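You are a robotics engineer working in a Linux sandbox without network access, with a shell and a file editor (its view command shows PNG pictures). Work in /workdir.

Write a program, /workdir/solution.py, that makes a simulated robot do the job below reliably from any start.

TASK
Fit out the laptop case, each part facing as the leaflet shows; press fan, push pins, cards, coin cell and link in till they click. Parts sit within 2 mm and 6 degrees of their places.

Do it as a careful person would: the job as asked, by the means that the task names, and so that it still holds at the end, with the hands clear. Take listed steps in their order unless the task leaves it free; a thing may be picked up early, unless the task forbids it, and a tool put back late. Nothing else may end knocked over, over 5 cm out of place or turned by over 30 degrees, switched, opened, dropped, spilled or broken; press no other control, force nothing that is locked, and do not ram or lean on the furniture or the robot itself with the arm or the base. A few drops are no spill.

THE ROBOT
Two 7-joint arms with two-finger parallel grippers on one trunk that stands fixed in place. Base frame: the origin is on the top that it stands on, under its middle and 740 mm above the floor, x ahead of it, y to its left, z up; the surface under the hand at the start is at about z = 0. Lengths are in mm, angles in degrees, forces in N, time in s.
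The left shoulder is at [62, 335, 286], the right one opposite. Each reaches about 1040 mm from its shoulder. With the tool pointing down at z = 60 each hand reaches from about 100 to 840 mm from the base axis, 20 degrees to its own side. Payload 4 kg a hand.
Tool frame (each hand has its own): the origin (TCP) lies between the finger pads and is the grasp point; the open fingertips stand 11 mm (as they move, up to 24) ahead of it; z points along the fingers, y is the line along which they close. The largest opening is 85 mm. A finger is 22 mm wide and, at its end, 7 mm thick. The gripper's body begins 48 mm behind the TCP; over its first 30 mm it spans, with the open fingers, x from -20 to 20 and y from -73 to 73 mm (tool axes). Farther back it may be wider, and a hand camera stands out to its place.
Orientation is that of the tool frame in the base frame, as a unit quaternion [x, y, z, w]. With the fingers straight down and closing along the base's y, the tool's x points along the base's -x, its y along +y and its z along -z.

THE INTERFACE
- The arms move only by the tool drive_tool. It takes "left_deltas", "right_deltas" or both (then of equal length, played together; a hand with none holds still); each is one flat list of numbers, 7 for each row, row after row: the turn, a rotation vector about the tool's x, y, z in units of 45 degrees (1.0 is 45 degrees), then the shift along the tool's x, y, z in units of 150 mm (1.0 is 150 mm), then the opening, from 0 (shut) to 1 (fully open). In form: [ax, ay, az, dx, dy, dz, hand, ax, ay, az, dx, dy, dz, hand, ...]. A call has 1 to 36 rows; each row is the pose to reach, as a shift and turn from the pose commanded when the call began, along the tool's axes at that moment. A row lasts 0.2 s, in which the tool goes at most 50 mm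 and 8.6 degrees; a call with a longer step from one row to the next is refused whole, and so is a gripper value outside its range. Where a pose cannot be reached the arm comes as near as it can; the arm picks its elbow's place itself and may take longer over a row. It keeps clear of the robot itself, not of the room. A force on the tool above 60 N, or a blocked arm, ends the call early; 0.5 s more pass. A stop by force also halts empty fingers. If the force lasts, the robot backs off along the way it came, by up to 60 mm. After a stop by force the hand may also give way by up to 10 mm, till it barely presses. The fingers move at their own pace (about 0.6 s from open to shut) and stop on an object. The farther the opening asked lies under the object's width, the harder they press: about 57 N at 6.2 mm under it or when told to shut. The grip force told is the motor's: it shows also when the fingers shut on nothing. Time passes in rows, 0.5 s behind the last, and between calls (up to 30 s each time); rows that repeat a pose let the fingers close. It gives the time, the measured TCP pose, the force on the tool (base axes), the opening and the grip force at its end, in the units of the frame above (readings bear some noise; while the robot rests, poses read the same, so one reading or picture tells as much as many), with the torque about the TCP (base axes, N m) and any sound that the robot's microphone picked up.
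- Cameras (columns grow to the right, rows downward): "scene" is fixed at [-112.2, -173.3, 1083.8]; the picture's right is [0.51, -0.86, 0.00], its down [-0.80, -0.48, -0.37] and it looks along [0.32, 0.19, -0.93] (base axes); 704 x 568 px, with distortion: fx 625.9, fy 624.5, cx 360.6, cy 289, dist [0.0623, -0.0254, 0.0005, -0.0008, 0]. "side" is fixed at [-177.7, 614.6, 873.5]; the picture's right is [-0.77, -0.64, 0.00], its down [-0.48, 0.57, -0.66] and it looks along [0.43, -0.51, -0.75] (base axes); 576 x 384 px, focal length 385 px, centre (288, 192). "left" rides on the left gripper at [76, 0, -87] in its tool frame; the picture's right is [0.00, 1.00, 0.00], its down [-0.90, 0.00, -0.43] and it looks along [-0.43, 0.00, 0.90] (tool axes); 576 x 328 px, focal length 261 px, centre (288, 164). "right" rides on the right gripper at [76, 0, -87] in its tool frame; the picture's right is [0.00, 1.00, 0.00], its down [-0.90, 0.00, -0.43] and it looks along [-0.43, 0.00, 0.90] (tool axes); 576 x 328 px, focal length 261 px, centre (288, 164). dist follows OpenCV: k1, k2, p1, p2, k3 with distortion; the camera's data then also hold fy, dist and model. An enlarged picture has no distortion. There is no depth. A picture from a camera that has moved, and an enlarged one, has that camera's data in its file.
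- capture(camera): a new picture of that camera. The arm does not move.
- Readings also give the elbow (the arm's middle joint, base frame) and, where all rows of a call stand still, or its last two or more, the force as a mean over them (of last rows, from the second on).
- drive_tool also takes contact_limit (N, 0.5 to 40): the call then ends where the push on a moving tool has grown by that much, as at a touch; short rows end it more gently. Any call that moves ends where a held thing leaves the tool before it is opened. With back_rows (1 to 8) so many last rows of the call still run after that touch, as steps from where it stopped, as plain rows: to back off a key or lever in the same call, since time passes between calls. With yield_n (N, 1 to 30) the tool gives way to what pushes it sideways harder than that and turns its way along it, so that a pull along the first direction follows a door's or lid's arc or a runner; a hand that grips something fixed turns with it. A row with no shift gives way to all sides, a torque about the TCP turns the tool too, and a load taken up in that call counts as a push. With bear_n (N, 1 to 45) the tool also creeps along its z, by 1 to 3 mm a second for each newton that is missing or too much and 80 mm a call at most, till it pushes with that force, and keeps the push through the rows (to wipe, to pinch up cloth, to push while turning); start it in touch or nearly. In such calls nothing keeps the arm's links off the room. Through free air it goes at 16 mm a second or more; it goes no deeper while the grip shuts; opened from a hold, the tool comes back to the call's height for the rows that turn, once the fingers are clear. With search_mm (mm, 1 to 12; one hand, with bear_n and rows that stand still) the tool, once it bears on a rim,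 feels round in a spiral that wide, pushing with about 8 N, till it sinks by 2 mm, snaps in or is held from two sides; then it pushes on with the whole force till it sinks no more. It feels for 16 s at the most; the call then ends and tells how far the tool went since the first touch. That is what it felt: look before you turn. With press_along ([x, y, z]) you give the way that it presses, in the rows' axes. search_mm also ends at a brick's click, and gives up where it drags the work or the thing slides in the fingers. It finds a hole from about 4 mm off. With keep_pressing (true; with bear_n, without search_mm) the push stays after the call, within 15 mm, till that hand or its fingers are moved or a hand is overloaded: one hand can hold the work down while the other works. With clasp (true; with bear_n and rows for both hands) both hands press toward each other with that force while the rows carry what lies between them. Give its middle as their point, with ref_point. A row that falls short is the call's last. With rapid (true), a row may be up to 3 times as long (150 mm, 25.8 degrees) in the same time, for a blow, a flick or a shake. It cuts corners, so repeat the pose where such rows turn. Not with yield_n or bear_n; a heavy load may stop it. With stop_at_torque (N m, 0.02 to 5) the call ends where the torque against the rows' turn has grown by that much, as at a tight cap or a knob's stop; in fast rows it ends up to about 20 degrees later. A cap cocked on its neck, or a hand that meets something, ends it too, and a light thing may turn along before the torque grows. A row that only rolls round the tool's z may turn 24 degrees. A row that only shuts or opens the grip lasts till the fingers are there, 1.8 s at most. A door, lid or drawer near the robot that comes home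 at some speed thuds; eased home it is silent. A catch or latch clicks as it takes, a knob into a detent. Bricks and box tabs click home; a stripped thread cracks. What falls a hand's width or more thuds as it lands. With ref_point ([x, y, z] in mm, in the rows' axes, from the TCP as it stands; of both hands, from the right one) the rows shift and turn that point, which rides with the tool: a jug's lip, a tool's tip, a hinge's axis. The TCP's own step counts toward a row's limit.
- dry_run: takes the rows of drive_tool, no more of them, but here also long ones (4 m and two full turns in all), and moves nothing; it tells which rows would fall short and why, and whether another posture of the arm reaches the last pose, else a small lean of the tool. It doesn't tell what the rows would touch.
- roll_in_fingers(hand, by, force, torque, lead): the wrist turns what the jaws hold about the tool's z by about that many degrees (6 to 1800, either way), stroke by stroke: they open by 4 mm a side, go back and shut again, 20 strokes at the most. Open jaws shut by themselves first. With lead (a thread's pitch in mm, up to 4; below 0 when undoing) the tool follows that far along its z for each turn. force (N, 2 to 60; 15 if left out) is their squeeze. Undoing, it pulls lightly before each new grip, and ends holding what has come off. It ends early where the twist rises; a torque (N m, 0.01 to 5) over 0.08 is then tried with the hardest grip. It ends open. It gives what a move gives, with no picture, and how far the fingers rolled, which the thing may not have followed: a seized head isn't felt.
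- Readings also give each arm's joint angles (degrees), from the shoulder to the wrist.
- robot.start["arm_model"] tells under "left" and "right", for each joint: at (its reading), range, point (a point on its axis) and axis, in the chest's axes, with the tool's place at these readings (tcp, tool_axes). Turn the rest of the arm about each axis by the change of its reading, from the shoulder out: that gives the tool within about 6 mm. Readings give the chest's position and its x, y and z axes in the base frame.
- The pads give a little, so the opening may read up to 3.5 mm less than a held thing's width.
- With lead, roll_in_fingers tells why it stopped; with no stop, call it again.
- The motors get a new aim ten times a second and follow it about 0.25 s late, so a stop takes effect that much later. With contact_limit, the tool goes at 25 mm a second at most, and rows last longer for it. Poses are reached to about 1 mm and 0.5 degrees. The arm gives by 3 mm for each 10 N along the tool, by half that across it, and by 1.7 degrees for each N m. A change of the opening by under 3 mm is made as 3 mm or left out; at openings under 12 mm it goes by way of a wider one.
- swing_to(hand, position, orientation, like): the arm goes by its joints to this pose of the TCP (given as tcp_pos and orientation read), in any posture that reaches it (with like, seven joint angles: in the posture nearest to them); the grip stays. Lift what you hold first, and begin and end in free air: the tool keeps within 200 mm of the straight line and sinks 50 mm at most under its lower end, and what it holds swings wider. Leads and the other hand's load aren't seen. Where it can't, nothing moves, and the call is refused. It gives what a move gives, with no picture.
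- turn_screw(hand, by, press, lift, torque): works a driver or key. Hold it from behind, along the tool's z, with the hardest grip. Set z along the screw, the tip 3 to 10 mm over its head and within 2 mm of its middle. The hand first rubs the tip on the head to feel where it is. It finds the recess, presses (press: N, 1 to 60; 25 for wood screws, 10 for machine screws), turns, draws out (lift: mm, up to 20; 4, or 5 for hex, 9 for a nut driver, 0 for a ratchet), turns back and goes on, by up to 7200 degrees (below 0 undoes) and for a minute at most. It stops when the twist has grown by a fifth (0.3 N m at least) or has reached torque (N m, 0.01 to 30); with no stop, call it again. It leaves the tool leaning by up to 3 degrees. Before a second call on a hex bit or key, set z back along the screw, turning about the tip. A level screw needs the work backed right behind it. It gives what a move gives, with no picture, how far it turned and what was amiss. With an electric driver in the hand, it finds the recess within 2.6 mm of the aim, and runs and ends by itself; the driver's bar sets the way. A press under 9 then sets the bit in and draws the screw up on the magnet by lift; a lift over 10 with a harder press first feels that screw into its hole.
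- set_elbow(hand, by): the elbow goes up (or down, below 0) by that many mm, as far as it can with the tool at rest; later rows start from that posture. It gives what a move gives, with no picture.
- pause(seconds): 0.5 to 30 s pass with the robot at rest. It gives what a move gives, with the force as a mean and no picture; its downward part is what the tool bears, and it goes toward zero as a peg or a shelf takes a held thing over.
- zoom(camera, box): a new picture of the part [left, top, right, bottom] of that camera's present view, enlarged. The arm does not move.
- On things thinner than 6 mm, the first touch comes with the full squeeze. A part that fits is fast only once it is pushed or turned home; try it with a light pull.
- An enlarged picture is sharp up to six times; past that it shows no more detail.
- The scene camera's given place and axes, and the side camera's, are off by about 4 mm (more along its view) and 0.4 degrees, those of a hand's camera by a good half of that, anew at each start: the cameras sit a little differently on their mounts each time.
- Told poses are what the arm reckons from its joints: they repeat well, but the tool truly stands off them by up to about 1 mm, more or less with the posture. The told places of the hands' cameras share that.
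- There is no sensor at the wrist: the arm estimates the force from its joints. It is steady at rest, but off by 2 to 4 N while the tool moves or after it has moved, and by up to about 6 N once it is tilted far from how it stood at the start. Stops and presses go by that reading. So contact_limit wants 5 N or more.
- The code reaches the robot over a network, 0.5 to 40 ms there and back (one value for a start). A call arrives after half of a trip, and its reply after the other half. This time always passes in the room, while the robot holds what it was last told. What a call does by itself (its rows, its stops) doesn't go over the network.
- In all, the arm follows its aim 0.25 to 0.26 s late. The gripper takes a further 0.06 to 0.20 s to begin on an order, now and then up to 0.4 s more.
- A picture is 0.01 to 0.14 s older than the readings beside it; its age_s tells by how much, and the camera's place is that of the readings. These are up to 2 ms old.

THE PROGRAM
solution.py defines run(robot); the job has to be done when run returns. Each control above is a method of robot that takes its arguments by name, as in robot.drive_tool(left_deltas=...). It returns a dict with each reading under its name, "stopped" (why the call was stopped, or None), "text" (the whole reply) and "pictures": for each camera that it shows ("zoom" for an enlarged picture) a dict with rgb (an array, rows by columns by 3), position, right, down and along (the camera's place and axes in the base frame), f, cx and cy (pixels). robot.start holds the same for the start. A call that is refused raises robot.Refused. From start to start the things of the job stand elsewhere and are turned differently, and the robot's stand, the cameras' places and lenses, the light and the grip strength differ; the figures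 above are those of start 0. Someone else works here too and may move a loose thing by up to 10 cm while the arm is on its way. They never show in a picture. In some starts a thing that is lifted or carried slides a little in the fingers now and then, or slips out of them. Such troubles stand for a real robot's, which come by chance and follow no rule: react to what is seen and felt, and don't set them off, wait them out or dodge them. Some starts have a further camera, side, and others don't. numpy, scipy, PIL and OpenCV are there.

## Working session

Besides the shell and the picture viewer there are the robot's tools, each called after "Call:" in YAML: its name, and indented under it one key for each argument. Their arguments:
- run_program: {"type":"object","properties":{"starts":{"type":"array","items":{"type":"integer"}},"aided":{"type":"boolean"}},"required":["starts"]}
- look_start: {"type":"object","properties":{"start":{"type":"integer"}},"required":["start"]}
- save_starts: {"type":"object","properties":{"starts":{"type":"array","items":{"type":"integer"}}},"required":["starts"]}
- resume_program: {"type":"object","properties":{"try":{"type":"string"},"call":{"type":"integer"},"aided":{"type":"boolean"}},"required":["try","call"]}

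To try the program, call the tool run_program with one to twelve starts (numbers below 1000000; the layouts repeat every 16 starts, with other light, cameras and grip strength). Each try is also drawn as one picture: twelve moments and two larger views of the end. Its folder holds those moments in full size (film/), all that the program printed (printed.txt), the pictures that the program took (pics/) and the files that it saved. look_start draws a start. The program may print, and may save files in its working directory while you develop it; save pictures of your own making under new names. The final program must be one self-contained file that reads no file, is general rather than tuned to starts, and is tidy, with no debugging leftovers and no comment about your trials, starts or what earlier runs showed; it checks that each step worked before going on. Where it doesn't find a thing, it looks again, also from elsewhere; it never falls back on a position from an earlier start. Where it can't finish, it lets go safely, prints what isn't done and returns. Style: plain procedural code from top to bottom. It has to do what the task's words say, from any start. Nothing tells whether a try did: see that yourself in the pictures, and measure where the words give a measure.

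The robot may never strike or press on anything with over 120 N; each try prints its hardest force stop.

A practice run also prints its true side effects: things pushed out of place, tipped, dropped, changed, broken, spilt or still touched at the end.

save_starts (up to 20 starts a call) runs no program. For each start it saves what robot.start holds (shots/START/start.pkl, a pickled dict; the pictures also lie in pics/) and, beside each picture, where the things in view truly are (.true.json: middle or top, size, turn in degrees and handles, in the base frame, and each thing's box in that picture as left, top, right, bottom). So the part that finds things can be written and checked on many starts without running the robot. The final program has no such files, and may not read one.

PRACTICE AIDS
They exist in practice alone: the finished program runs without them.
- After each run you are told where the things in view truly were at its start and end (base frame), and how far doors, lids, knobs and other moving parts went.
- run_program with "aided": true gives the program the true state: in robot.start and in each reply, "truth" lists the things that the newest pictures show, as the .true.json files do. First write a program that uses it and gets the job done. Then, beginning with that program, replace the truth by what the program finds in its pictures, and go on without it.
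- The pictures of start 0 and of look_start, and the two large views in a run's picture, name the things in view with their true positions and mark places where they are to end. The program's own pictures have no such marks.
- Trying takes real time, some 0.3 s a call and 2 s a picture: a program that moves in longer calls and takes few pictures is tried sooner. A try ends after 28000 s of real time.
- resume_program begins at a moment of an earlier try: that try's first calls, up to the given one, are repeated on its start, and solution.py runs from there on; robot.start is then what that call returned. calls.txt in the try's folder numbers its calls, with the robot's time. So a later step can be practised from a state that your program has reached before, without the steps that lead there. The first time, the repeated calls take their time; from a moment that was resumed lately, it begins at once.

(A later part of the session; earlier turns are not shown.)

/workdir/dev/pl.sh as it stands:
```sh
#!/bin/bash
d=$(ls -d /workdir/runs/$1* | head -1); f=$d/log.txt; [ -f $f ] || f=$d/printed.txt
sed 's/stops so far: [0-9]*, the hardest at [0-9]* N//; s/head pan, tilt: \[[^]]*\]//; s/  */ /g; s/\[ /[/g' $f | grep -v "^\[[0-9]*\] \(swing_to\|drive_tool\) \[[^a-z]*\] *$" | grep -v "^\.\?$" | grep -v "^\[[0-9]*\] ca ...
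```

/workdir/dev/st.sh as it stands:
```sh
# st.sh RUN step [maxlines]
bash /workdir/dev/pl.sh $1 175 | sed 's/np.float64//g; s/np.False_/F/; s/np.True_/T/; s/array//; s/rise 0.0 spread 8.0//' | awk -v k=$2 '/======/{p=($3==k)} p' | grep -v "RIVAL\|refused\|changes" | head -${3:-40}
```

```bash
cd /workdir; bash dev/st.sh 042_start12 5 34; echo; bash dev/st.sh 042_start202 13 40
```

```text
[717] ====== 5 touchpad
[751] locate 60 touchpad 0.91 [402.7 -185.4 12.8] yaw -86 lean 0.4 moved 3 TRUE(401,-183,15 yaw -86 tilt 0 z[13, 16])
[751] PLAN right tilt 0 cost 0.86 (0, 0)  
[754] lower short -0.08 lat [0.05 0.11] F [-0.2, 0.3, 0.7] False
[757] picked 40.0 15.5
[764] DROP at [34. -43. 46.]
[764] failed: practice drop
[780] seek touchpad 0.99(236,71,12) 0.68(276,68,11) 0.67(197,77,20)
[793] locate 63 touchpad 0.84 [236.4 70.9 14.5] yaw -90 lean 0.9 moved 0 TRUE(237,71,16 yaw -90 tilt 1 z[14, 18])
[820] locate 65 touchpad 0.88 [238.4 69.1 14.2] yaw -90 lean 0.9 moved 3 TRUE(237,71,16 yaw -90 tilt 1 z[14, 18])
[820] PLAN right tilt 0 cost 7.97 (0, -2) rise 0.6 spread 3.5 
[827] lower short 1.6 lat [0.13 -0.05] F [-0.5, 0.4, 4.6] False
[830] pick failed grip 40 (37.5, 37.6, 0.4, [1.8, -1.0, 5.1])
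[830] failed: the grip did not take
[851] locate 67 touchpad 0.9 [236.9 71.2 14. ] yaw -90 lean 0.7 moved 3 TRUE(237,71,16 yaw -90 tilt 1 z[14, 18])
[866] locate 69 touchpad 0.86 [236.7 71.2 14.2] yaw -90 lean 1.2 moved 0 TRUE(237,71,16 yaw -90 tilt 1 z[14, 18])
[882] locate 71 touchpad 0.85 [236.8 71. 14.7] yaw -90 lean 1.3 moved 0 TRUE(237,71,16 yaw -90 tilt 1 z[14, 18])
[899] locate 73 touchpad 0.74 [237.5 70.8 13.8] yaw 90 lean 0.9 moved 39 TRUE(237,71,16 yaw -90 tilt 1 z[14, 18])
[911] locate 75 touchpad 0.93 [237.1 71.3 13.6] yaw -90 lean 0.8 moved 1 TRUE(237,71,16 yaw -90 tilt 1 z[14, 18])
[922] locate 77 touchpad 0.78 [237.4 70.7 14.2] yaw -90 lean 1.1 moved 1 TRUE(237,71,16 yaw -90 tilt 1 z[14, 18])
[934] locate 79 touchpad 0.95 [236.8 71. 14.1] yaw -90 lean 1.3 moved 1 TRUE(237,71,16 yaw -90 tilt 1 z[14, 18])
[934] PLAN left tilt 0 cost 15.24 (8, 0, F)  ('stage', ([62., -142.]), 0)
[942] lower short 0.45 lat [0.4 0.03] F [0.5, 0.0, 0.6] False
[944] pick failed grip 23.88 (19.4, 19.2, 0.0, [0.4, 0.0, 2.9])
[944] failed: the grip did not take
[954] locate 81 touchpad 0.93 [236.7 71.3 13.8] yaw -91 lean 0.8 moved 0 TRUE(237,71,16 yaw -90 tilt 1 z[14, 18])
[954] PLAN left tilt 0 cost 21.01 (13, -2, F) rise 2.4 spread 3.5 ('stage', ([62., -142.]), 0)
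[962] lower short 1.32 lat [0.14 0.26] F [-1.8, 0.9, 5.0] False
[966] pick failed grip 39.88 (35.4, 35.2, 0.8, [0.4, 0.2, 5.9])
[966] failed: the grip did not take
[976] locate 83 touchpad 0.86 [234.9 71.3 13.5] yaw -91 lean 3.6 moved 2 TRUE(235,71,15 yaw -91 tilt 3 z[11, 18])
[976] PLAN left tilt 4 cost 1.57 (0, 0) rise 0.6 spread 8.0 
[981] lower short 0.06 lat [0.24 -0.37] F [1.6, 1.4, 2.2] False
[984] pick failed grip 40 (37.5, 37.2, 0.1, [1.0, 0.5, 2.2])

[2291] ====== 13 storage
[2319] locate 200 storage 0.95 [244. -91.8 12.4] yaw -105 lean 0.2 moved 3 TRUE(244,-93,15 yaw -104 tilt 0 z[13, 17])
[2319] PLAN right tilt 0 cost 0.48 (0, 0)  
[2323] lower short -0.37 lat [-0.04 0.05] F [0.6, -1.2, 0.7] False
[2326] picked 22.0 18.7
[2330] DROP at [279. 10. 45.]
[2330] failed: practice drop
[2350] seek storage 0.85(222,-58,7) 0.63(369,-114,18) 0.46(309,-97,19) 0.42(247,-93,20)
[2367] locate 203 storage 0.81 [219.1 -58.7 10.5] yaw -105 lean 179.8 moved 3 TRUE(220,-58,8 yaw -105 tilt 180 z[6, 10])
[2367] PLAN right tilt 36 cost 38.97 (7, 1, F) rise 0.31 spread 8.0 ('stage', ([85., -139.]), 66)
[2372] lower short 0.4 lat [0.28 -0.48] F [0.2, -1.0, 4.6] False
[2375] picked 22.0 32.3
[2391] lower short 0.51 lat [-0.09 0.32] F [1.5, 1.2, -3.3] False
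[2419] locate 205 storage 0.89 [86.6 -140.3 -0.5] yaw 135 lean 0.3 moved 2 TRUE(88,-140,2 yaw 135 tilt 0 z[0, 4])
[2431] locate 207 storage 0.86 [86.7 -140.8 -0.4] yaw 135 lean 0.6 moved 1 TRUE(88,-140,2 yaw 135 tilt 0 z[0, 4])
[2469] locate 209 storage 0.56 [365. -129.5 5.8] yaw -105 lean 140.5 moved 16 TRUE(88,-140,2 yaw 135 tilt 0 z[0, 4])
[2524] locate 211 storage 0.26 [363.3 -131.1 5.6] yaw 75 lean 143.8 moved 3 TRUE(88,-140,2 yaw 135 tilt 0 z[0, 4])
[2570] seek storage 0.66(434,-145,34) 0.46(367,-107,2) 0.38(365,-271,8) 0.29(453,-152,19)
[2584] locate 214 storage 0.57 [437.6 -133.8 -5. ] yaw -105 lean 177.3 moved 12 TRUE(88,-140,2 yaw 135 tilt 0 z[0, 4])
[2622] locate 216 storage 0.55 [436.8 -136.6 1.9] yaw -105 lean 172.0 moved 3 TRUE(88,-140,2 yaw 135 tilt 0 z[0, 4])
[2673] locate 218 storage 0.28 [363.1 -131.7 5.8] yaw 75 lean 144.6 moved 25 TRUE(88,-140,2 yaw 135 tilt 0 z[0, 4])
[2708] locate 220 storage 0.44 [384.7 -274.7 11.5] yaw 165 lean 178.1 moved 20 TRUE(88,-140,2 yaw 135 tilt 0 z[0, 4])
[2755] locate 222 storage 0.58 [436.5 -142.2 25.3] yaw 73 lean 161.4 moved 19 TRUE(88,-140,2 yaw 135 tilt 0 z[0, 4])
[2800] locate 224 storage 0.5 [429.6 -161.5 -2.3] yaw -104 lean 178.2 moved 20 TRUE(88,-140,2 yaw 135 tilt 0 z[0, 4])
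[2800] failed: no storage was found within reach
[2909] seek storage 0.67(90,-140,-1)
[2909] seek storage 0.67(90,-140,-1) 0.73(219,362,8) 0.48(436,-146,34) 0.58(124,119,4)
[2924] locate 226 storage 0.39 [216.8 366.3 1.6] yaw 0 lean 129.0 moved 5 TRUE(88,-140,2 yaw 135 tilt 0 z[0, 4])
[2962] seek storage 0.67(90,-140,-1)
[2980] seek storage 0.67(90,-140,-1) 0.32(245,-93,7)
[2991] seek storage 0.67(90,-140,-1) 0.32(245,-93,7)
[3008] seek storage 0.67(90,-140,-1) 0.32(245,-93,7)
[3031] seek storage 0.67(90,-140,-1) 0.32(245,-93,7)
[3043] seek storage 0.67(90,-140,-1) 0.32(245,-93,7) 0.26(362,-128,8)
[3050] seek storage 0.67(90,-140,-1) 0.32(245,-93,7) 0.26(362,-128,8)
[3062] seek storage 0.67(90,-140,-1) 0.32(245,-93,7) 0.26(362,-128,8) 0.47(310,-95,7) 0.28(368,-130,7)
[3082] seek storage 0.67(90,-140,-1) 0.32(245,-93,7) 0.26(362,-128,8) 0.47(310,-95,7) 0.28(368,-130,7)
[3091] seek storage 0.67(90,-140,-1) 0.32(245,-93,7) 0.26(362,-128,8) 0.47(310,-95,7) 0.28(368,-130,7) 0.57(433,-148,34) 0.40(372,-259,33) 0.29(454,-152,19)
[3114] locate 238 storage 0.87 [86.5 -140.9 -0.6] yaw 135 lean 0.8 moved 3 TRUE(88,-140,2 yaw 135 tilt 0 z[0, 4])
[3124] locate 240 storage 0.86 [86.5 -140.9 -0.3] yaw 135 lean 0.6 moved 0 TRUE(88,-140,2 yaw 135 tilt 0 z[0, 4])
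```

```bash
cd /workdir; bash dev/st.sh 042_start9 12 34; echo; bash dev/st.sh 042_start9 13 30
```

```text
[2027] ====== 12 coin
[2052] locate 174 coin 0.89 [278.9 -212.1 14.3] yaw -80 lean 2.4 moved 0 TRUE(278,-212,15 yaw -79 tilt 0 z[13, 16])
[2052] PLAN right tilt 0 cost 1.19 (0, 0)  
[2056] lower short 0.06 lat [0.46 -0.2 ] F [0.2, 0.8, 1.4] False
[2058] picked 19.9 16.3
[2066] DROP at [11. -5. 37.]
[2066] failed: practice drop
[2084] seek coin 0.96(281,215,16) 0.55(297,225,20) 0.42(293,201,21) 0.41(364,342,22)
[2096] locate 177 coin 0.91 [280.4 214.1 17.7] yaw -81 lean 1.3 moved 1 TRUE(280,215,17 yaw -81 tilt 0 z[16, 19])
[2096] PLAN right tilt 0 cost 2.34 (0, 0) rise 2.1 spread 8.0 
[2100] lower short 1.99 lat [0.17 -0. ] F [-0.3, -1.2, 3.1] False
[2103] pick failed grip 19.8 (17.3, 17.2, 0.1, [1.5, 0.6, 3.2])
[2103] failed: the grip did not take
[2115] locate 179 coin 0.96 [278.8 214.6 17.7] yaw -80 lean 1.3 moved 2 TRUE(278,215,17 yaw -81 tilt 0 z[16, 19])
[2115] PLAN right tilt 8 cost 2.14 (1, 0)  
[2118] lower short 0.14 lat [-0.02 -0.27] F [-0.6, 1.5, 1.1] False
[2122] pick failed grip 19.8 (17.3, 14.8, 0.8, [0.7, 0.5, 5.4])
[2122] failed: the grip did not take
[2134] locate 181 coin 0.98 [279.2 215. 16.6] yaw -85 lean 0.7 moved 1 TRUE(278,216,17 yaw -85 tilt 0 z[16, 19])
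[2157] locate 183 coin 0.89 [278.7 215.7 17.2] yaw -86 lean 2.0 moved 1 TRUE(278,216,17 yaw -85 tilt 0 z[16, 19])
[2157] PLAN right tilt 0 cost 5.53 (0, 0) rise 0.9 spread 8.0 
[2164] lower short 5.32 lat [0.25 0.34] F [0.8, 1.5, 4.7] True
[2164] pick failed grip 19.8 (17.3, 14.8, 0.8, [0.7, 0.5, 5.4])
[2164] failed: the fingers met something
[2174] locate 185 coin 0.87 [278.5 215.5 17.3] yaw -85 lean 0.9 moved 0 TRUE(278,216,17 yaw -85 tilt 0 z[16, 19])
[2174] PLAN right tilt 0 cost 12.4 (7, 0, F) rise 0.3 spread 8.0 ('stage', ([109., 150.]), 0)
[2184] lower short 3.04 lat [0.44 0.64] F [-0.7, 1.2, 6.1] False
[2187] pick failed grip 19.73 (15.2, 14.8, 0.0, [0.7, 0.1, 4.2])
[2187] failed: the grip did not take
[2211] locate 187 coin 0.96 [279. 214.9 17.6] yaw -85 lean 1.3 moved 1 TRUE(278,216,17 yaw -85 tilt 0 z[16, 19])
[2211] PLAN right tilt 8 cost 14.13 (2, 0) rise 1.5 spread 8.0 ('stage', ([109., 150.]), 0)
[2219] lower short 0.92 lat [-0.02 -0.12] F [-1.8, -0.2, 3.0] False
[2222] pick failed grip 19.8 (17.3, 18.0, 0.3, [-1.2, 1.1, 3.2])
[2222] failed: the grip did not take

[2280] ====== 13 storage
[2303] locate 195 storage 0.92 [176.9 -79.1 14.4] yaw -79 lean 0.3 moved 1 TRUE(176,-78,15 yaw -79 tilt 0 z[13, 17])
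[2303] PLAN right tilt 0 cost 0.69 (0, 0)  
[2307] lower short -0.23 lat [-0.56 -0.1 ] F [0.9, 2.0, 1.2] False
[2310] picked 22.1 16.8
[2314] DROP at [246. -96. 45.]
[2314] failed: practice drop
[2323] seek storage 0.29(190,-42,5)
[2341] seek storage 0.29(190,-42,5) 0.65(175,-82,7) 0.63(238,-75,9) 0.62(369,-56,8) 0.53(301,-63,9)
[2363] locate 199 storage 0.4 [180.7 -77.3 1.7] yaw 100 lean 153.0 moved 7 TRUE(190,-39,8 yaw -81 tilt 0 z[6, 10])
[2410] locate 201 storage 0.38 [231.6 -38.6 -3.3] yaw -80 lean 160.4 moved 37 TRUE(190,-39,8 yaw -81 tilt 0 z[6, 10])
[2439] locate 203 storage 0.54 [370.2 -43.9 15. ] yaw -79 lean 173.2 moved 12 TRUE(190,-39,8 yaw -81 tilt 0 z[6, 10])
[2439] PLAN left tilt 36 cost 27.88 (7, -2, F)  ('stage', ([85., 126.]), 53)
[2473] lower short 0.34 lat [-0.22 -0.09] F [1.2, 1.9, 1.0] False
[2476] pick failed grip 21.88 (17.4, 17.2, 0.1, [1.2, 1.9, 1.0])
[2476] failed: the grip did not take
[2484] locate 205 storage 0.6 [373.1 -69.3 29.8] yaw 101 lean 177.4 moved 26 TRUE(190,-39,8 yaw -81 tilt 0 z[6, 10])
[2525] locate 207 storage 0.54 [365.3 -36.6 14.6] yaw 101 lean 179.6 moved 34 TRUE(190,-39,8 yaw -81 tilt 0 z[6, 10])
[2565] locate 209 storage 0.57 [370.1 -50.6 19.3] yaw 99 lean 171.8 moved 15 TRUE(190,-39,8 yaw -81 tilt 0 z[6, 10])
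[2565] PLAN left tilt 45 cost 25.48 (7, 0, F)  ('stage', ([85., 126.]), 55)
[2598] lower short -0.44 lat [-0.09 0.15] F [0.6, 0.0, 0.0] False
[2601] pick failed grip 21.88 (17.4, 17.2, 0.0, [0.5, -0.1, 0.0])
[2601] failed: the grip did not take
[2609] locate 211 storage 0.46 [372.9 -57.3 17.8] yaw 101 lean 157.6 moved 8 TRUE(190,-39,8 yaw -81 tilt 0 z[6, 10])
[2660] seek storage 0.94(192,-42,16) 0.45(366,-45,20) 0.45(298,-40,3) 0.27(179,-82,32)
[2683] locate 214 storage 0.95 [190.3 -39.1 7. ] yaw -81 lean 1.6 moved 4 TRUE(190,-39,8 yaw -81 tilt 0 z[6, 10])
[2683] PLAN right tilt 0 cost 3.8 (0, -1) rise 1.0 spread 8.0 
[2687] lower short 0.39 lat [-0.08 -0.07] F [-1.9, 0.4, 4.0] False
[2690] picked 22.1 17.0
[2696] inhand 215 storage [0.06 0.05 0.22 -0.07 0.59 0.08] [0.9]
```

```bash
cd /workdir && wc -l src/*.py && cat src/a_head.py src/b_shapes.py
```

```text
   101 src/a_head.py
   207 src/b_shapes.py
   344 src/c_arm.py
   131 src/d_see.py
   274 src/e_find.py
   336 src/f_plan.py
   301 src/g_look.py
   328 src/h_job.py
    76 src/i_run.py
  2098 total
"""Fits out the laptop case in the leaflet's order, guided by the hand cameras.

Every thing is a small model of convex bodies. Models are found in overview pictures, fitted to the edges
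of close pictures, and then picked, set on their seats, pressed and checked one after the other.
Lengths are in mm and angles in degrees; poses are 4 x 4 matrices in the base frame.
"""
from itertools import islice, product

import cv2
import numpy as np
from numpy.linalg import inv, norm
from scipy.sparse.csgraph import dijkstra
from scipy.spatial import ConvexHull
from scipy.spatial.transform import Rotation

S = {}
SIDE = {'left': 1, 'right': -1}
OTHER = {'left': 'right', 'right': 'left'}


class Failed(Exception):
    """A step did not work; the caller looks again and tries anew."""


class Refusal(Failed):
    """The robot would not take an order."""


# ---------------------------------------------------------------- poses

def turn(axis, degrees=1.0):
    return cv2.Rodrigues(np.asarray(axis, float) * np.radians(degrees))[0]


def rotvec(R):
    return Rotation.from_matrix(R).as_rotvec(degrees=True)


def frame(R=np.eye(3), p=(0, 0, 0)):
    T = np.eye(4)
    T[:3, :3], T[:3, 3] = R, p
    return T


def shift(x, y, z):
    return frame(p=(x, y, z))


def rx(a):
    return frame(turn((1, 0, 0), a))


def ry(a):
    return frame(turn((0, 1, 0), a))


def rz(a):
    return frame(turn((0, 0, 1), a))


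def apply(T, P):
    return np.asarray(P, float) @ T[:3, :3].T + T[:3, 3]


def gap(A, B):
    """The shift and the turn that lead from pose A to pose B, in A's axes."""
    D = inv(A) @ B
    return np.r_[D[:3, 3], rotvec(D[:3, :3])]


def nudge(d):
    return frame(turn(d[3:]), d[:3])


def unit(v):
    return v / (norm(v, axis=-1, keepdims=True) + 1e-9)


def heading(v):
    return np.degrees(np.arctan2(v[1], v[0]))


def climb(z):
    """How steeply a unit vector with this z rises."""
    return np.degrees(np.arcsin(np.clip(z, -1, 1)))


def lean(T):
    """How far a pose's z is from upright."""
    return 90 - climb(T[2, 2])


def raised(T, by):
    return shift(0, 0, by) @ T


def pointing(yaw, tilt=0.0):
    """A tool that points down with its camera toward yaw; a tilt above 0 swings the fingers toward the camera."""
    return rz(yaw) @ ry(-tilt) @ rx(180)


# ---------------------------------------------------------------- models

def solid(points, colour, crisp=True):
    """A convex body with its planes and edges. Only a crisp body shows edges inside its outline."""
    points = np.asarray(points, float)
    hull = ConvexHull(points)
    planes, face = np.unique(hull.equations.round(4) + 0.0, axis=0, return_inverse=True)
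    edges = []
    for i, (corners, neighbours) in enumerate(zip(hull.simplices, hull.neighbors)):
        for k, j in enumerate(neighbours):
            if i < j and face[i] != face[j]:
                one, other = planes[face[i], :3], planes[face[j], :3]
                edges.append([*points[np.delete(corners, k)].ravel(), *one, *other, crisp and one @ other < 0.75])
    return dict(points=points, planes=planes, edges=np.array(edges), colour=colour)


def oblong(x, y, w, d):
    return np.array([(-w, -d), (w, -d), (w, d), (-w, d)]) / 2 + (x, y)


def circle(x, y, r, n=24):
    a = np.arange(n) * 2 * np.pi / n
    return np.c_[np.cos(a), np.sin(a)] * r * (1 + 3.3 / n ** 2) + (x, y)


def rounded(w, d, radii):
    """An oblong with its corners rounded, counterclockwise from the upper right one."""
    corners = []
    for k, (corner, r) in enumerate(zip(((1, 1), (-1, 1), (-1, -1), (1, -1)), radii)):
        a = np.radians(90 * k + np.linspace(0, 90, 5))
        corners.append(np.multiply(corner, (w / 2 - r, d / 2 - r)) + r * np.c_[np.cos(a), np.sin(a)])
    return np.vstack(corners)


def level(outline, z):
    return np.c_[outline, np.full(len(outline), z)]


def prism(outline, z0, z1, colour):
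    return solid(np.r_[level(outline, z0), level(outline, z1)], colour)


def level_rings(rings, n):
    return np.vstack([level(circle(0, 0, r, n), z) for r, z in rings])


def lathed(x, y, rings, colour, n=24):
    return solid(level_rings(rings, n) + (x, y, 0), colour, False)


def box(x, y, w, d, z0, z1, colour, bevel=0.0):
    if not bevel:
        return prism(oblong(x, y, w, d), z0, z1, colour)
    b = 2 * bevel
    rings = [(w - b, d - b, z) for z in (z0, z1)]
    rings += [(w - u, d - v, z) for u, v in ((0, b), (b, 0)) for z in (z0 + bevel, z1 - bevel)]
    return solid(np.vstack([level(oblong(x, y, u, v), z) for u, v, z in rings]), colour, False)


def mark(outline, z, colour, up=1):
    """A print on a level face that looks up (1) or down (-1)."""
    points, normals = level(outline, z), np.tile((0, 0, up, 0, 0, up, 1), (len(outline), 1))
    return dict(prism(outline, z - 0.2 * up, z + 0.01 * up, colour), edges=np.c_[points, np.roll(points, 1, 0), normals])


def holes(places, r, thickness):
    """The rims of holes through a plate that lies on the level 0."""
    return [mark(circle(x, y, r), z, 'hole', up) for x, y in places for z, up in ((thickness, 1), (0, -1))]


def lug(x, y, facing, length, z0, z1, colour):
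    """A chamfered guide whose inner face is at (x, y) and looks along the given angle."""
    side = [(0, z0), (-2, z0), (-2, z1), (-1.2, z1), (0, z1 - 1.6)]
    points = [(u, v, z) for u, z in side for v in (-length / 2, length / 2)]
    return solid(apply(shift(x, y, 0) @ rz(facing), points), colour)


def corner_lugs(x, y, w, d, play, inset, length, z0, z1, colour):
    lugs = []
    for u in (-1, 1):
        for v in (-1, 1):
            lugs.append(lug(x + u * (w / 2 + play), y + v * (d / 2 - inset), 90 + 90 * u, length, z0, z1, colour))
            lugs.append(lug(x + u * (w / 2 - inset), y + v * (d / 2 + play), -90 * v, length, z0, z1, colour))
    return lugs


def peg(x, y, top):
    return lathed(x, y, ((1.6, FLOOR), (1.6, top - 2), (0.6, top)), 'dark', 12)


def model(solids):
    joined = {key: np.vstack([s[key] for s in solids]) for key in ('points', 'planes', 'edges')}
    return dict(joined, solids=solids, first=np.cumsum([0] + [len(s['planes']) for s in solids[:-1]]))


FLOOR, BOARD = 11.0, 13.5


def case_solids():
    """The case in its jig: x to the right and y upward as in the leaflet, z from the bench."""
    s = [box(0, 0.7, 347, 238.6, 0, 8, 'orange'), box(0, 1, 316, 210, 8, FLOOR, 'grey'), box(0, 36, 176, 126, FLOOR, BOARD, 'dark')]
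    for y in (75, 29):
        s += [mark(oblong(18, y, 65.8, 27.8), 15.3, 'dark'), box(18, y + 17.25, 55.7, 3.5, BOARD, 15.8, 'white')]
        s += corner_lugs(18, y, 68, 30, 0.25, 3, 5.1, BOARD, 18.1, 'white')
    s += [mark(oblong(8, -11, 77.8, 19.8), 15.3, 'dark'), box(50.45, -11, 4, 10, BOARD, 15.8, 'white')]
    s += corner_lugs(8, -11, 80, 22, 0.25, 3, 5.1, BOARD, 18.1, 'white')
    s += [prism(circle(-62, -5, 9.5), BOARD, 15.5, 'white')]
    s += [box(-58, 61, 23.9, 23.9, BOARD, 16.85, 'green'), mark(oblong(-58, 61, 12.1, 10.1), 16.95, 'metal')]
    s += [box(81.5, 9, 12, 12, 14.7, 16.5, 'white'), lug(73.7, 9, 0, 8.1, 14.7, 19.3, 'white')]
    s += [box(125, y, 39.7, d, FLOOR, 12.7, 'grey') for y, d in ((65, 7.7), (25, 19.6), (-7, 7.7))]
    s += [peg(110, y, 19.1) for y in (65, -7)]
    s += corner_lugs(-124.05, 19, 52, 52, 0.4, 4.5, 8, FLOOR, 16, 'grey')
    s += corner_lugs(0, -65, 84, 40, 0.35, 3.5, 6, FLOOR, 13.45, 'grey')
    for u in (-1, 1):
        s += [prism(circle(-58, 61 + 23 * u, 5.05), BOARD, 17, 'yellow'), mark(circle(-58, 61 + 23 * u, 2.3), 17, 'dark')]
        s += [lug(-58, 61 + 30.35 * u, -90 * u, 10.1, BOARD, 20.05, 'white')]
        s += [lug(79.5, 9 + 7.3 * u, -90 * u, 6.1, 14.7, 19.3, 'white'), lug(-140.05, 61 + 8.5 * u, -90 * u, 8, FLOOR, 16, 'grey')]
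        s += [peg(u * x, y, 18.7) for x, y in ((135, 88.5), (109, 88.5), (134, -37), (134, -93))]
        s += [box(72 * u, -65, 11.7, 39.7, FLOOR, 14.3, 'grey'), lug(98.5 * u, -81, 90 + 90 * u, 14, FLOOR, 19, 'grey')]
        s += [box(158 * u, 1, 4, 208, 8, 20, 'dark', 0.6), box(0, 0.85 + 105.35 * u, 320.2, 4, 8, 20, 'dark', 0.6)]
        for v in (-1, 1):
            s += [lug(-62 + 7.25 * u, -5 + 7.25 * v, heading((-u, -v)), 5, BOARD, 17.8, 'white')]
            s += [lug(-58 + 16.35 * u, 61 + 25 * v, 90 + 90 * u, 6.1, BOARD, 20.05, 'white')]
            s += [lug(84 * u, -65 + 27.5 * v, -90 * v, 14, FLOOR, 19, 'grey')]
            s += [box(165 * u, 0.8 + 94.2 * v, 6.55, 26.1, 8, 15.05, 'white'), box(146.5 * u, 0.8 + 113.2 * v, 26.1, 6.55, 8, 15.05, 'white')]
    return s


def port_solids():
    s = [box(0, 0, 44, 84, 0, 1.6, 'green'), box(-7, 11.2, 19.9, 27.9, 1.6, 3.7, 'dark'), box(-7, 28.5, 10, 3.5, 1.6, 4.1, 'white')]
    s += corner_lugs(-7, 11.2, 22, 30, 0.3, 3, 5.1, 1.6, 6.55, 'white')
    s += [box(-14.5, -20, 12, 12, 1.6, 3.8, 'white'), lug(-6.7, -20, 180, 8.1, 1.6, 6.6, 'white')]
    s += [lug(-12.5, -20 + 7.3 * v, -90 * v, 6.1, 1.6, 6.6, 'white') for v in (-1, 1)]
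    s += [box(16.2, y, 11.9, 13.8, 1.6, 7.4, 'metal') for y in (-26.4, 0, 26.4)]
    return s + holes([(-15, -36), (-15, 36)], 2.05, 1.6)


SHAPES = {name: model(solids) for name, solids in dict(
    case=case_solids(),
    port=port_solids(),
    leaflet=[solid(apply(rx(59.3), box(0, 149, 424, 298, -2, 0, 'white')['points']), 'white', False)],
    stand=[lathed(0, 0, ((44, 0), (44, 70)), 'dark', 12), box(-25, 0, 190, 54, 70, 95, 'dark')]
    + [lathed(55, y, ((44, 0), (44, 280)), 'white', 12) for y in (-330, 330)],
    speaker=[box(0, 0, 21.9, 44, 0, 8.9, 'black', 1.2), mark(oblong(0, 0, 14.1, 28.1), 9.1, 'metal'),
             mark(oblong(0, 0, 8, 20), 9.12, 'black')]
    + [prism(circle(0, y, 6.2), 0, 4, 'blue') for y in (-28, 28)] + holes([(0, -28), (0, 28)], 2, 4),
    hinge=[box(0, 2.65, 39.5, 15.5, 0, 2, 'metal', 0.3), box(0, 1.25, 13.6, 12.9, 2, 8.15, 'metal'),
           solid([(x, y, z) for x in (-19.75, 19.75) for y, z in circle(9.85, 5, 3.5)], 'dark')]
    + holes([(-13, 0), (13, 0)], 2.35, 2),
    touchpad=[box(0, 0, 84, 40, 0, 1.6, 'blue'), box(0, 0, 6, 24, 1.6, 3.4, 'white')]
    + [box(x, 0, 14.1, 14.1, 1.6, 2.9, 'dark') for x in (-18, 18)],
    fan=[prism(rounded(52, 52, (1, 1, 5, 5)), 0, 8.8, 'black'), mark(oblong(0, 23.45, 50, 5), 9, 'yellow'),
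         mark(circle(0, -2.05, 7.85), 9.1, 'metal')],
    sink=[box(0, 0, 31.6, 59.8, 0, 2, 'metal', 0.3), mark(oblong(0, 0, 26.1, 26.1), 2.1, 'orange'),
          box(-40.1, 0, 104.1, 10, 2.4, 5.7, 'orange', 0.8), box(-66, 0, 51.7, 15.8, -5.9, 2.4, 'orange')]
    + holes([(0, -23), (0, 23)], 2.8, 2),
    pin=[solid(apply(ry(90), level_rings(((5.5, 0), (5.5, 7.2), (4.7, 8)), 24)), 'metal'),
         solid(apply(ry(90), level_rings(((2, 0), (2, -4.2), (1, -5.6)), 16)), 'metal', False)],
    memory=[box(0, 0, 68, 30, 0, 1.6, 'green'), mark(oblong(-0.2, 13.35, 65.3, 3.2), 1.6, 'yellow')]
    + [box(x, -1.95, 12, 16, 1.6, 4.1, 'dark') for x in (-24, -8, 8, 24)],
    coin=[lathed(0, 0, ((9.6, 0), (9.9, 0.3), (9.9, 2.9), (9.6, 3.2)), 'metal', 32),
          mark(oblong(0, 0, 8, 1.7), 3.2, 'dark'), mark(oblong(0, 0, 1.7, 8), 3.2, 'dark')],
    storage=[box(0, 0, 80.1, 22, 0, 1.6, 'red'), mark(oblong(38.2, 0.2, 3.5, 19.2), 1.6, 'yellow'),
             box(20, 0, 14, 14, 1.6, 3.9, 'dark'), box(-13.55, 0, 38.1, 15.1, 1.6, 4.1, 'white')],
    link=[box(0, 0, 44, 13.9, 0, 3.3, 'orange')] + [box(x, 0, 12, 11.9, 3.3, 5.6, 'black') for x in (-14.5, 14.5)],
    radio=[box(0, 0, 22.1, 30, 0, 1.6, 'blue'), mark(oblong(-0.2, 13.35, 19.3, 3.2), 1.6, 'yellow'),
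           box(0, -2.85, 19, 21, 1.6, 4.1, 'metal')],
    battery=[box(0, 0, 195.9, 53.6, 0, 6, 'black', 0.6), box(107, 17.4, 5.6, 9.7, 1.4, 5, 'white'),
             mark(oblong(64.1, 18.4, 60, 15.9), 6.3, 'black')]
    + [mark(oblong(x, -7.3, 87.6, 38.4), 6, 'metal') for x in (-51.05, 51.05)]).items()}


def tip_z(width):
    """How far the fingertips stand ahead of the TCP at this opening."""
    return np.sqrt(57.49 ** 2 - (width / 2 - 5.7) ** 2) - 33.0


def finger_solids(width):
    """In the tool's frame: the two layers of each finger's pad, and last the two links that carry them."""
    outline = rounded(22, 37.5, (6, 6, 0.5, 0.5)) + (0, tip_z(width) - 18.75)
    layers = [(s * (width / 2 + a), s * (width / 2 + b)) for a, b in ((0, 1.55), (1.55, 6.6)) for s in (-1, 1)]
    pads = [solid([(x, y, z) for x, z in outline for y in ys], 'dark') for ys in layers]
    return pads + [box(0, s * (width / 2 + 15), 30, 34, -70, tip_z(width) - 33, 'dark') for s in (-1, 1)]


def crossings(shape, points, eye):
    """For each point and each body: where the line from the point (0) to the eye (1) enters and leaves it."""
    planes = shape['planes'].astype(np.float32)
    at_point = np.float32(points) @ planes[:, :3].T + planes[:, 3] + 0.06
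    slope = np.float32(eye - points) @ planes[:, :3].T
    t = -at_point / np.where(np.abs(slope) < 1e-6, 1e-6, slope)
    enter = np.maximum.reduceat(np.where(slope < -1e-6, t, 0), shape['first'], axis=1).clip(0)
    leave = np.minimum.reduceat(np.where(slope < -1e-6, 1, t), shape['first'], axis=1)
    return enter, leave


def hidden(shape, T, points, eye):
    enter, leave = crossings(shape, apply(inv(T), points), apply(inv(T), eye))
    return (enter < leave).any(1)


def distances(shape, T, points):
    """How far each point is from a shape at the least; below 0 inside it."""
    beyond = apply(inv(T), points) @ shape['planes'][:, :3].T + shape['planes'][:, 3]
    return np.maximum.reduceat(beyond, shape['first'], axis=1).min(1)
```

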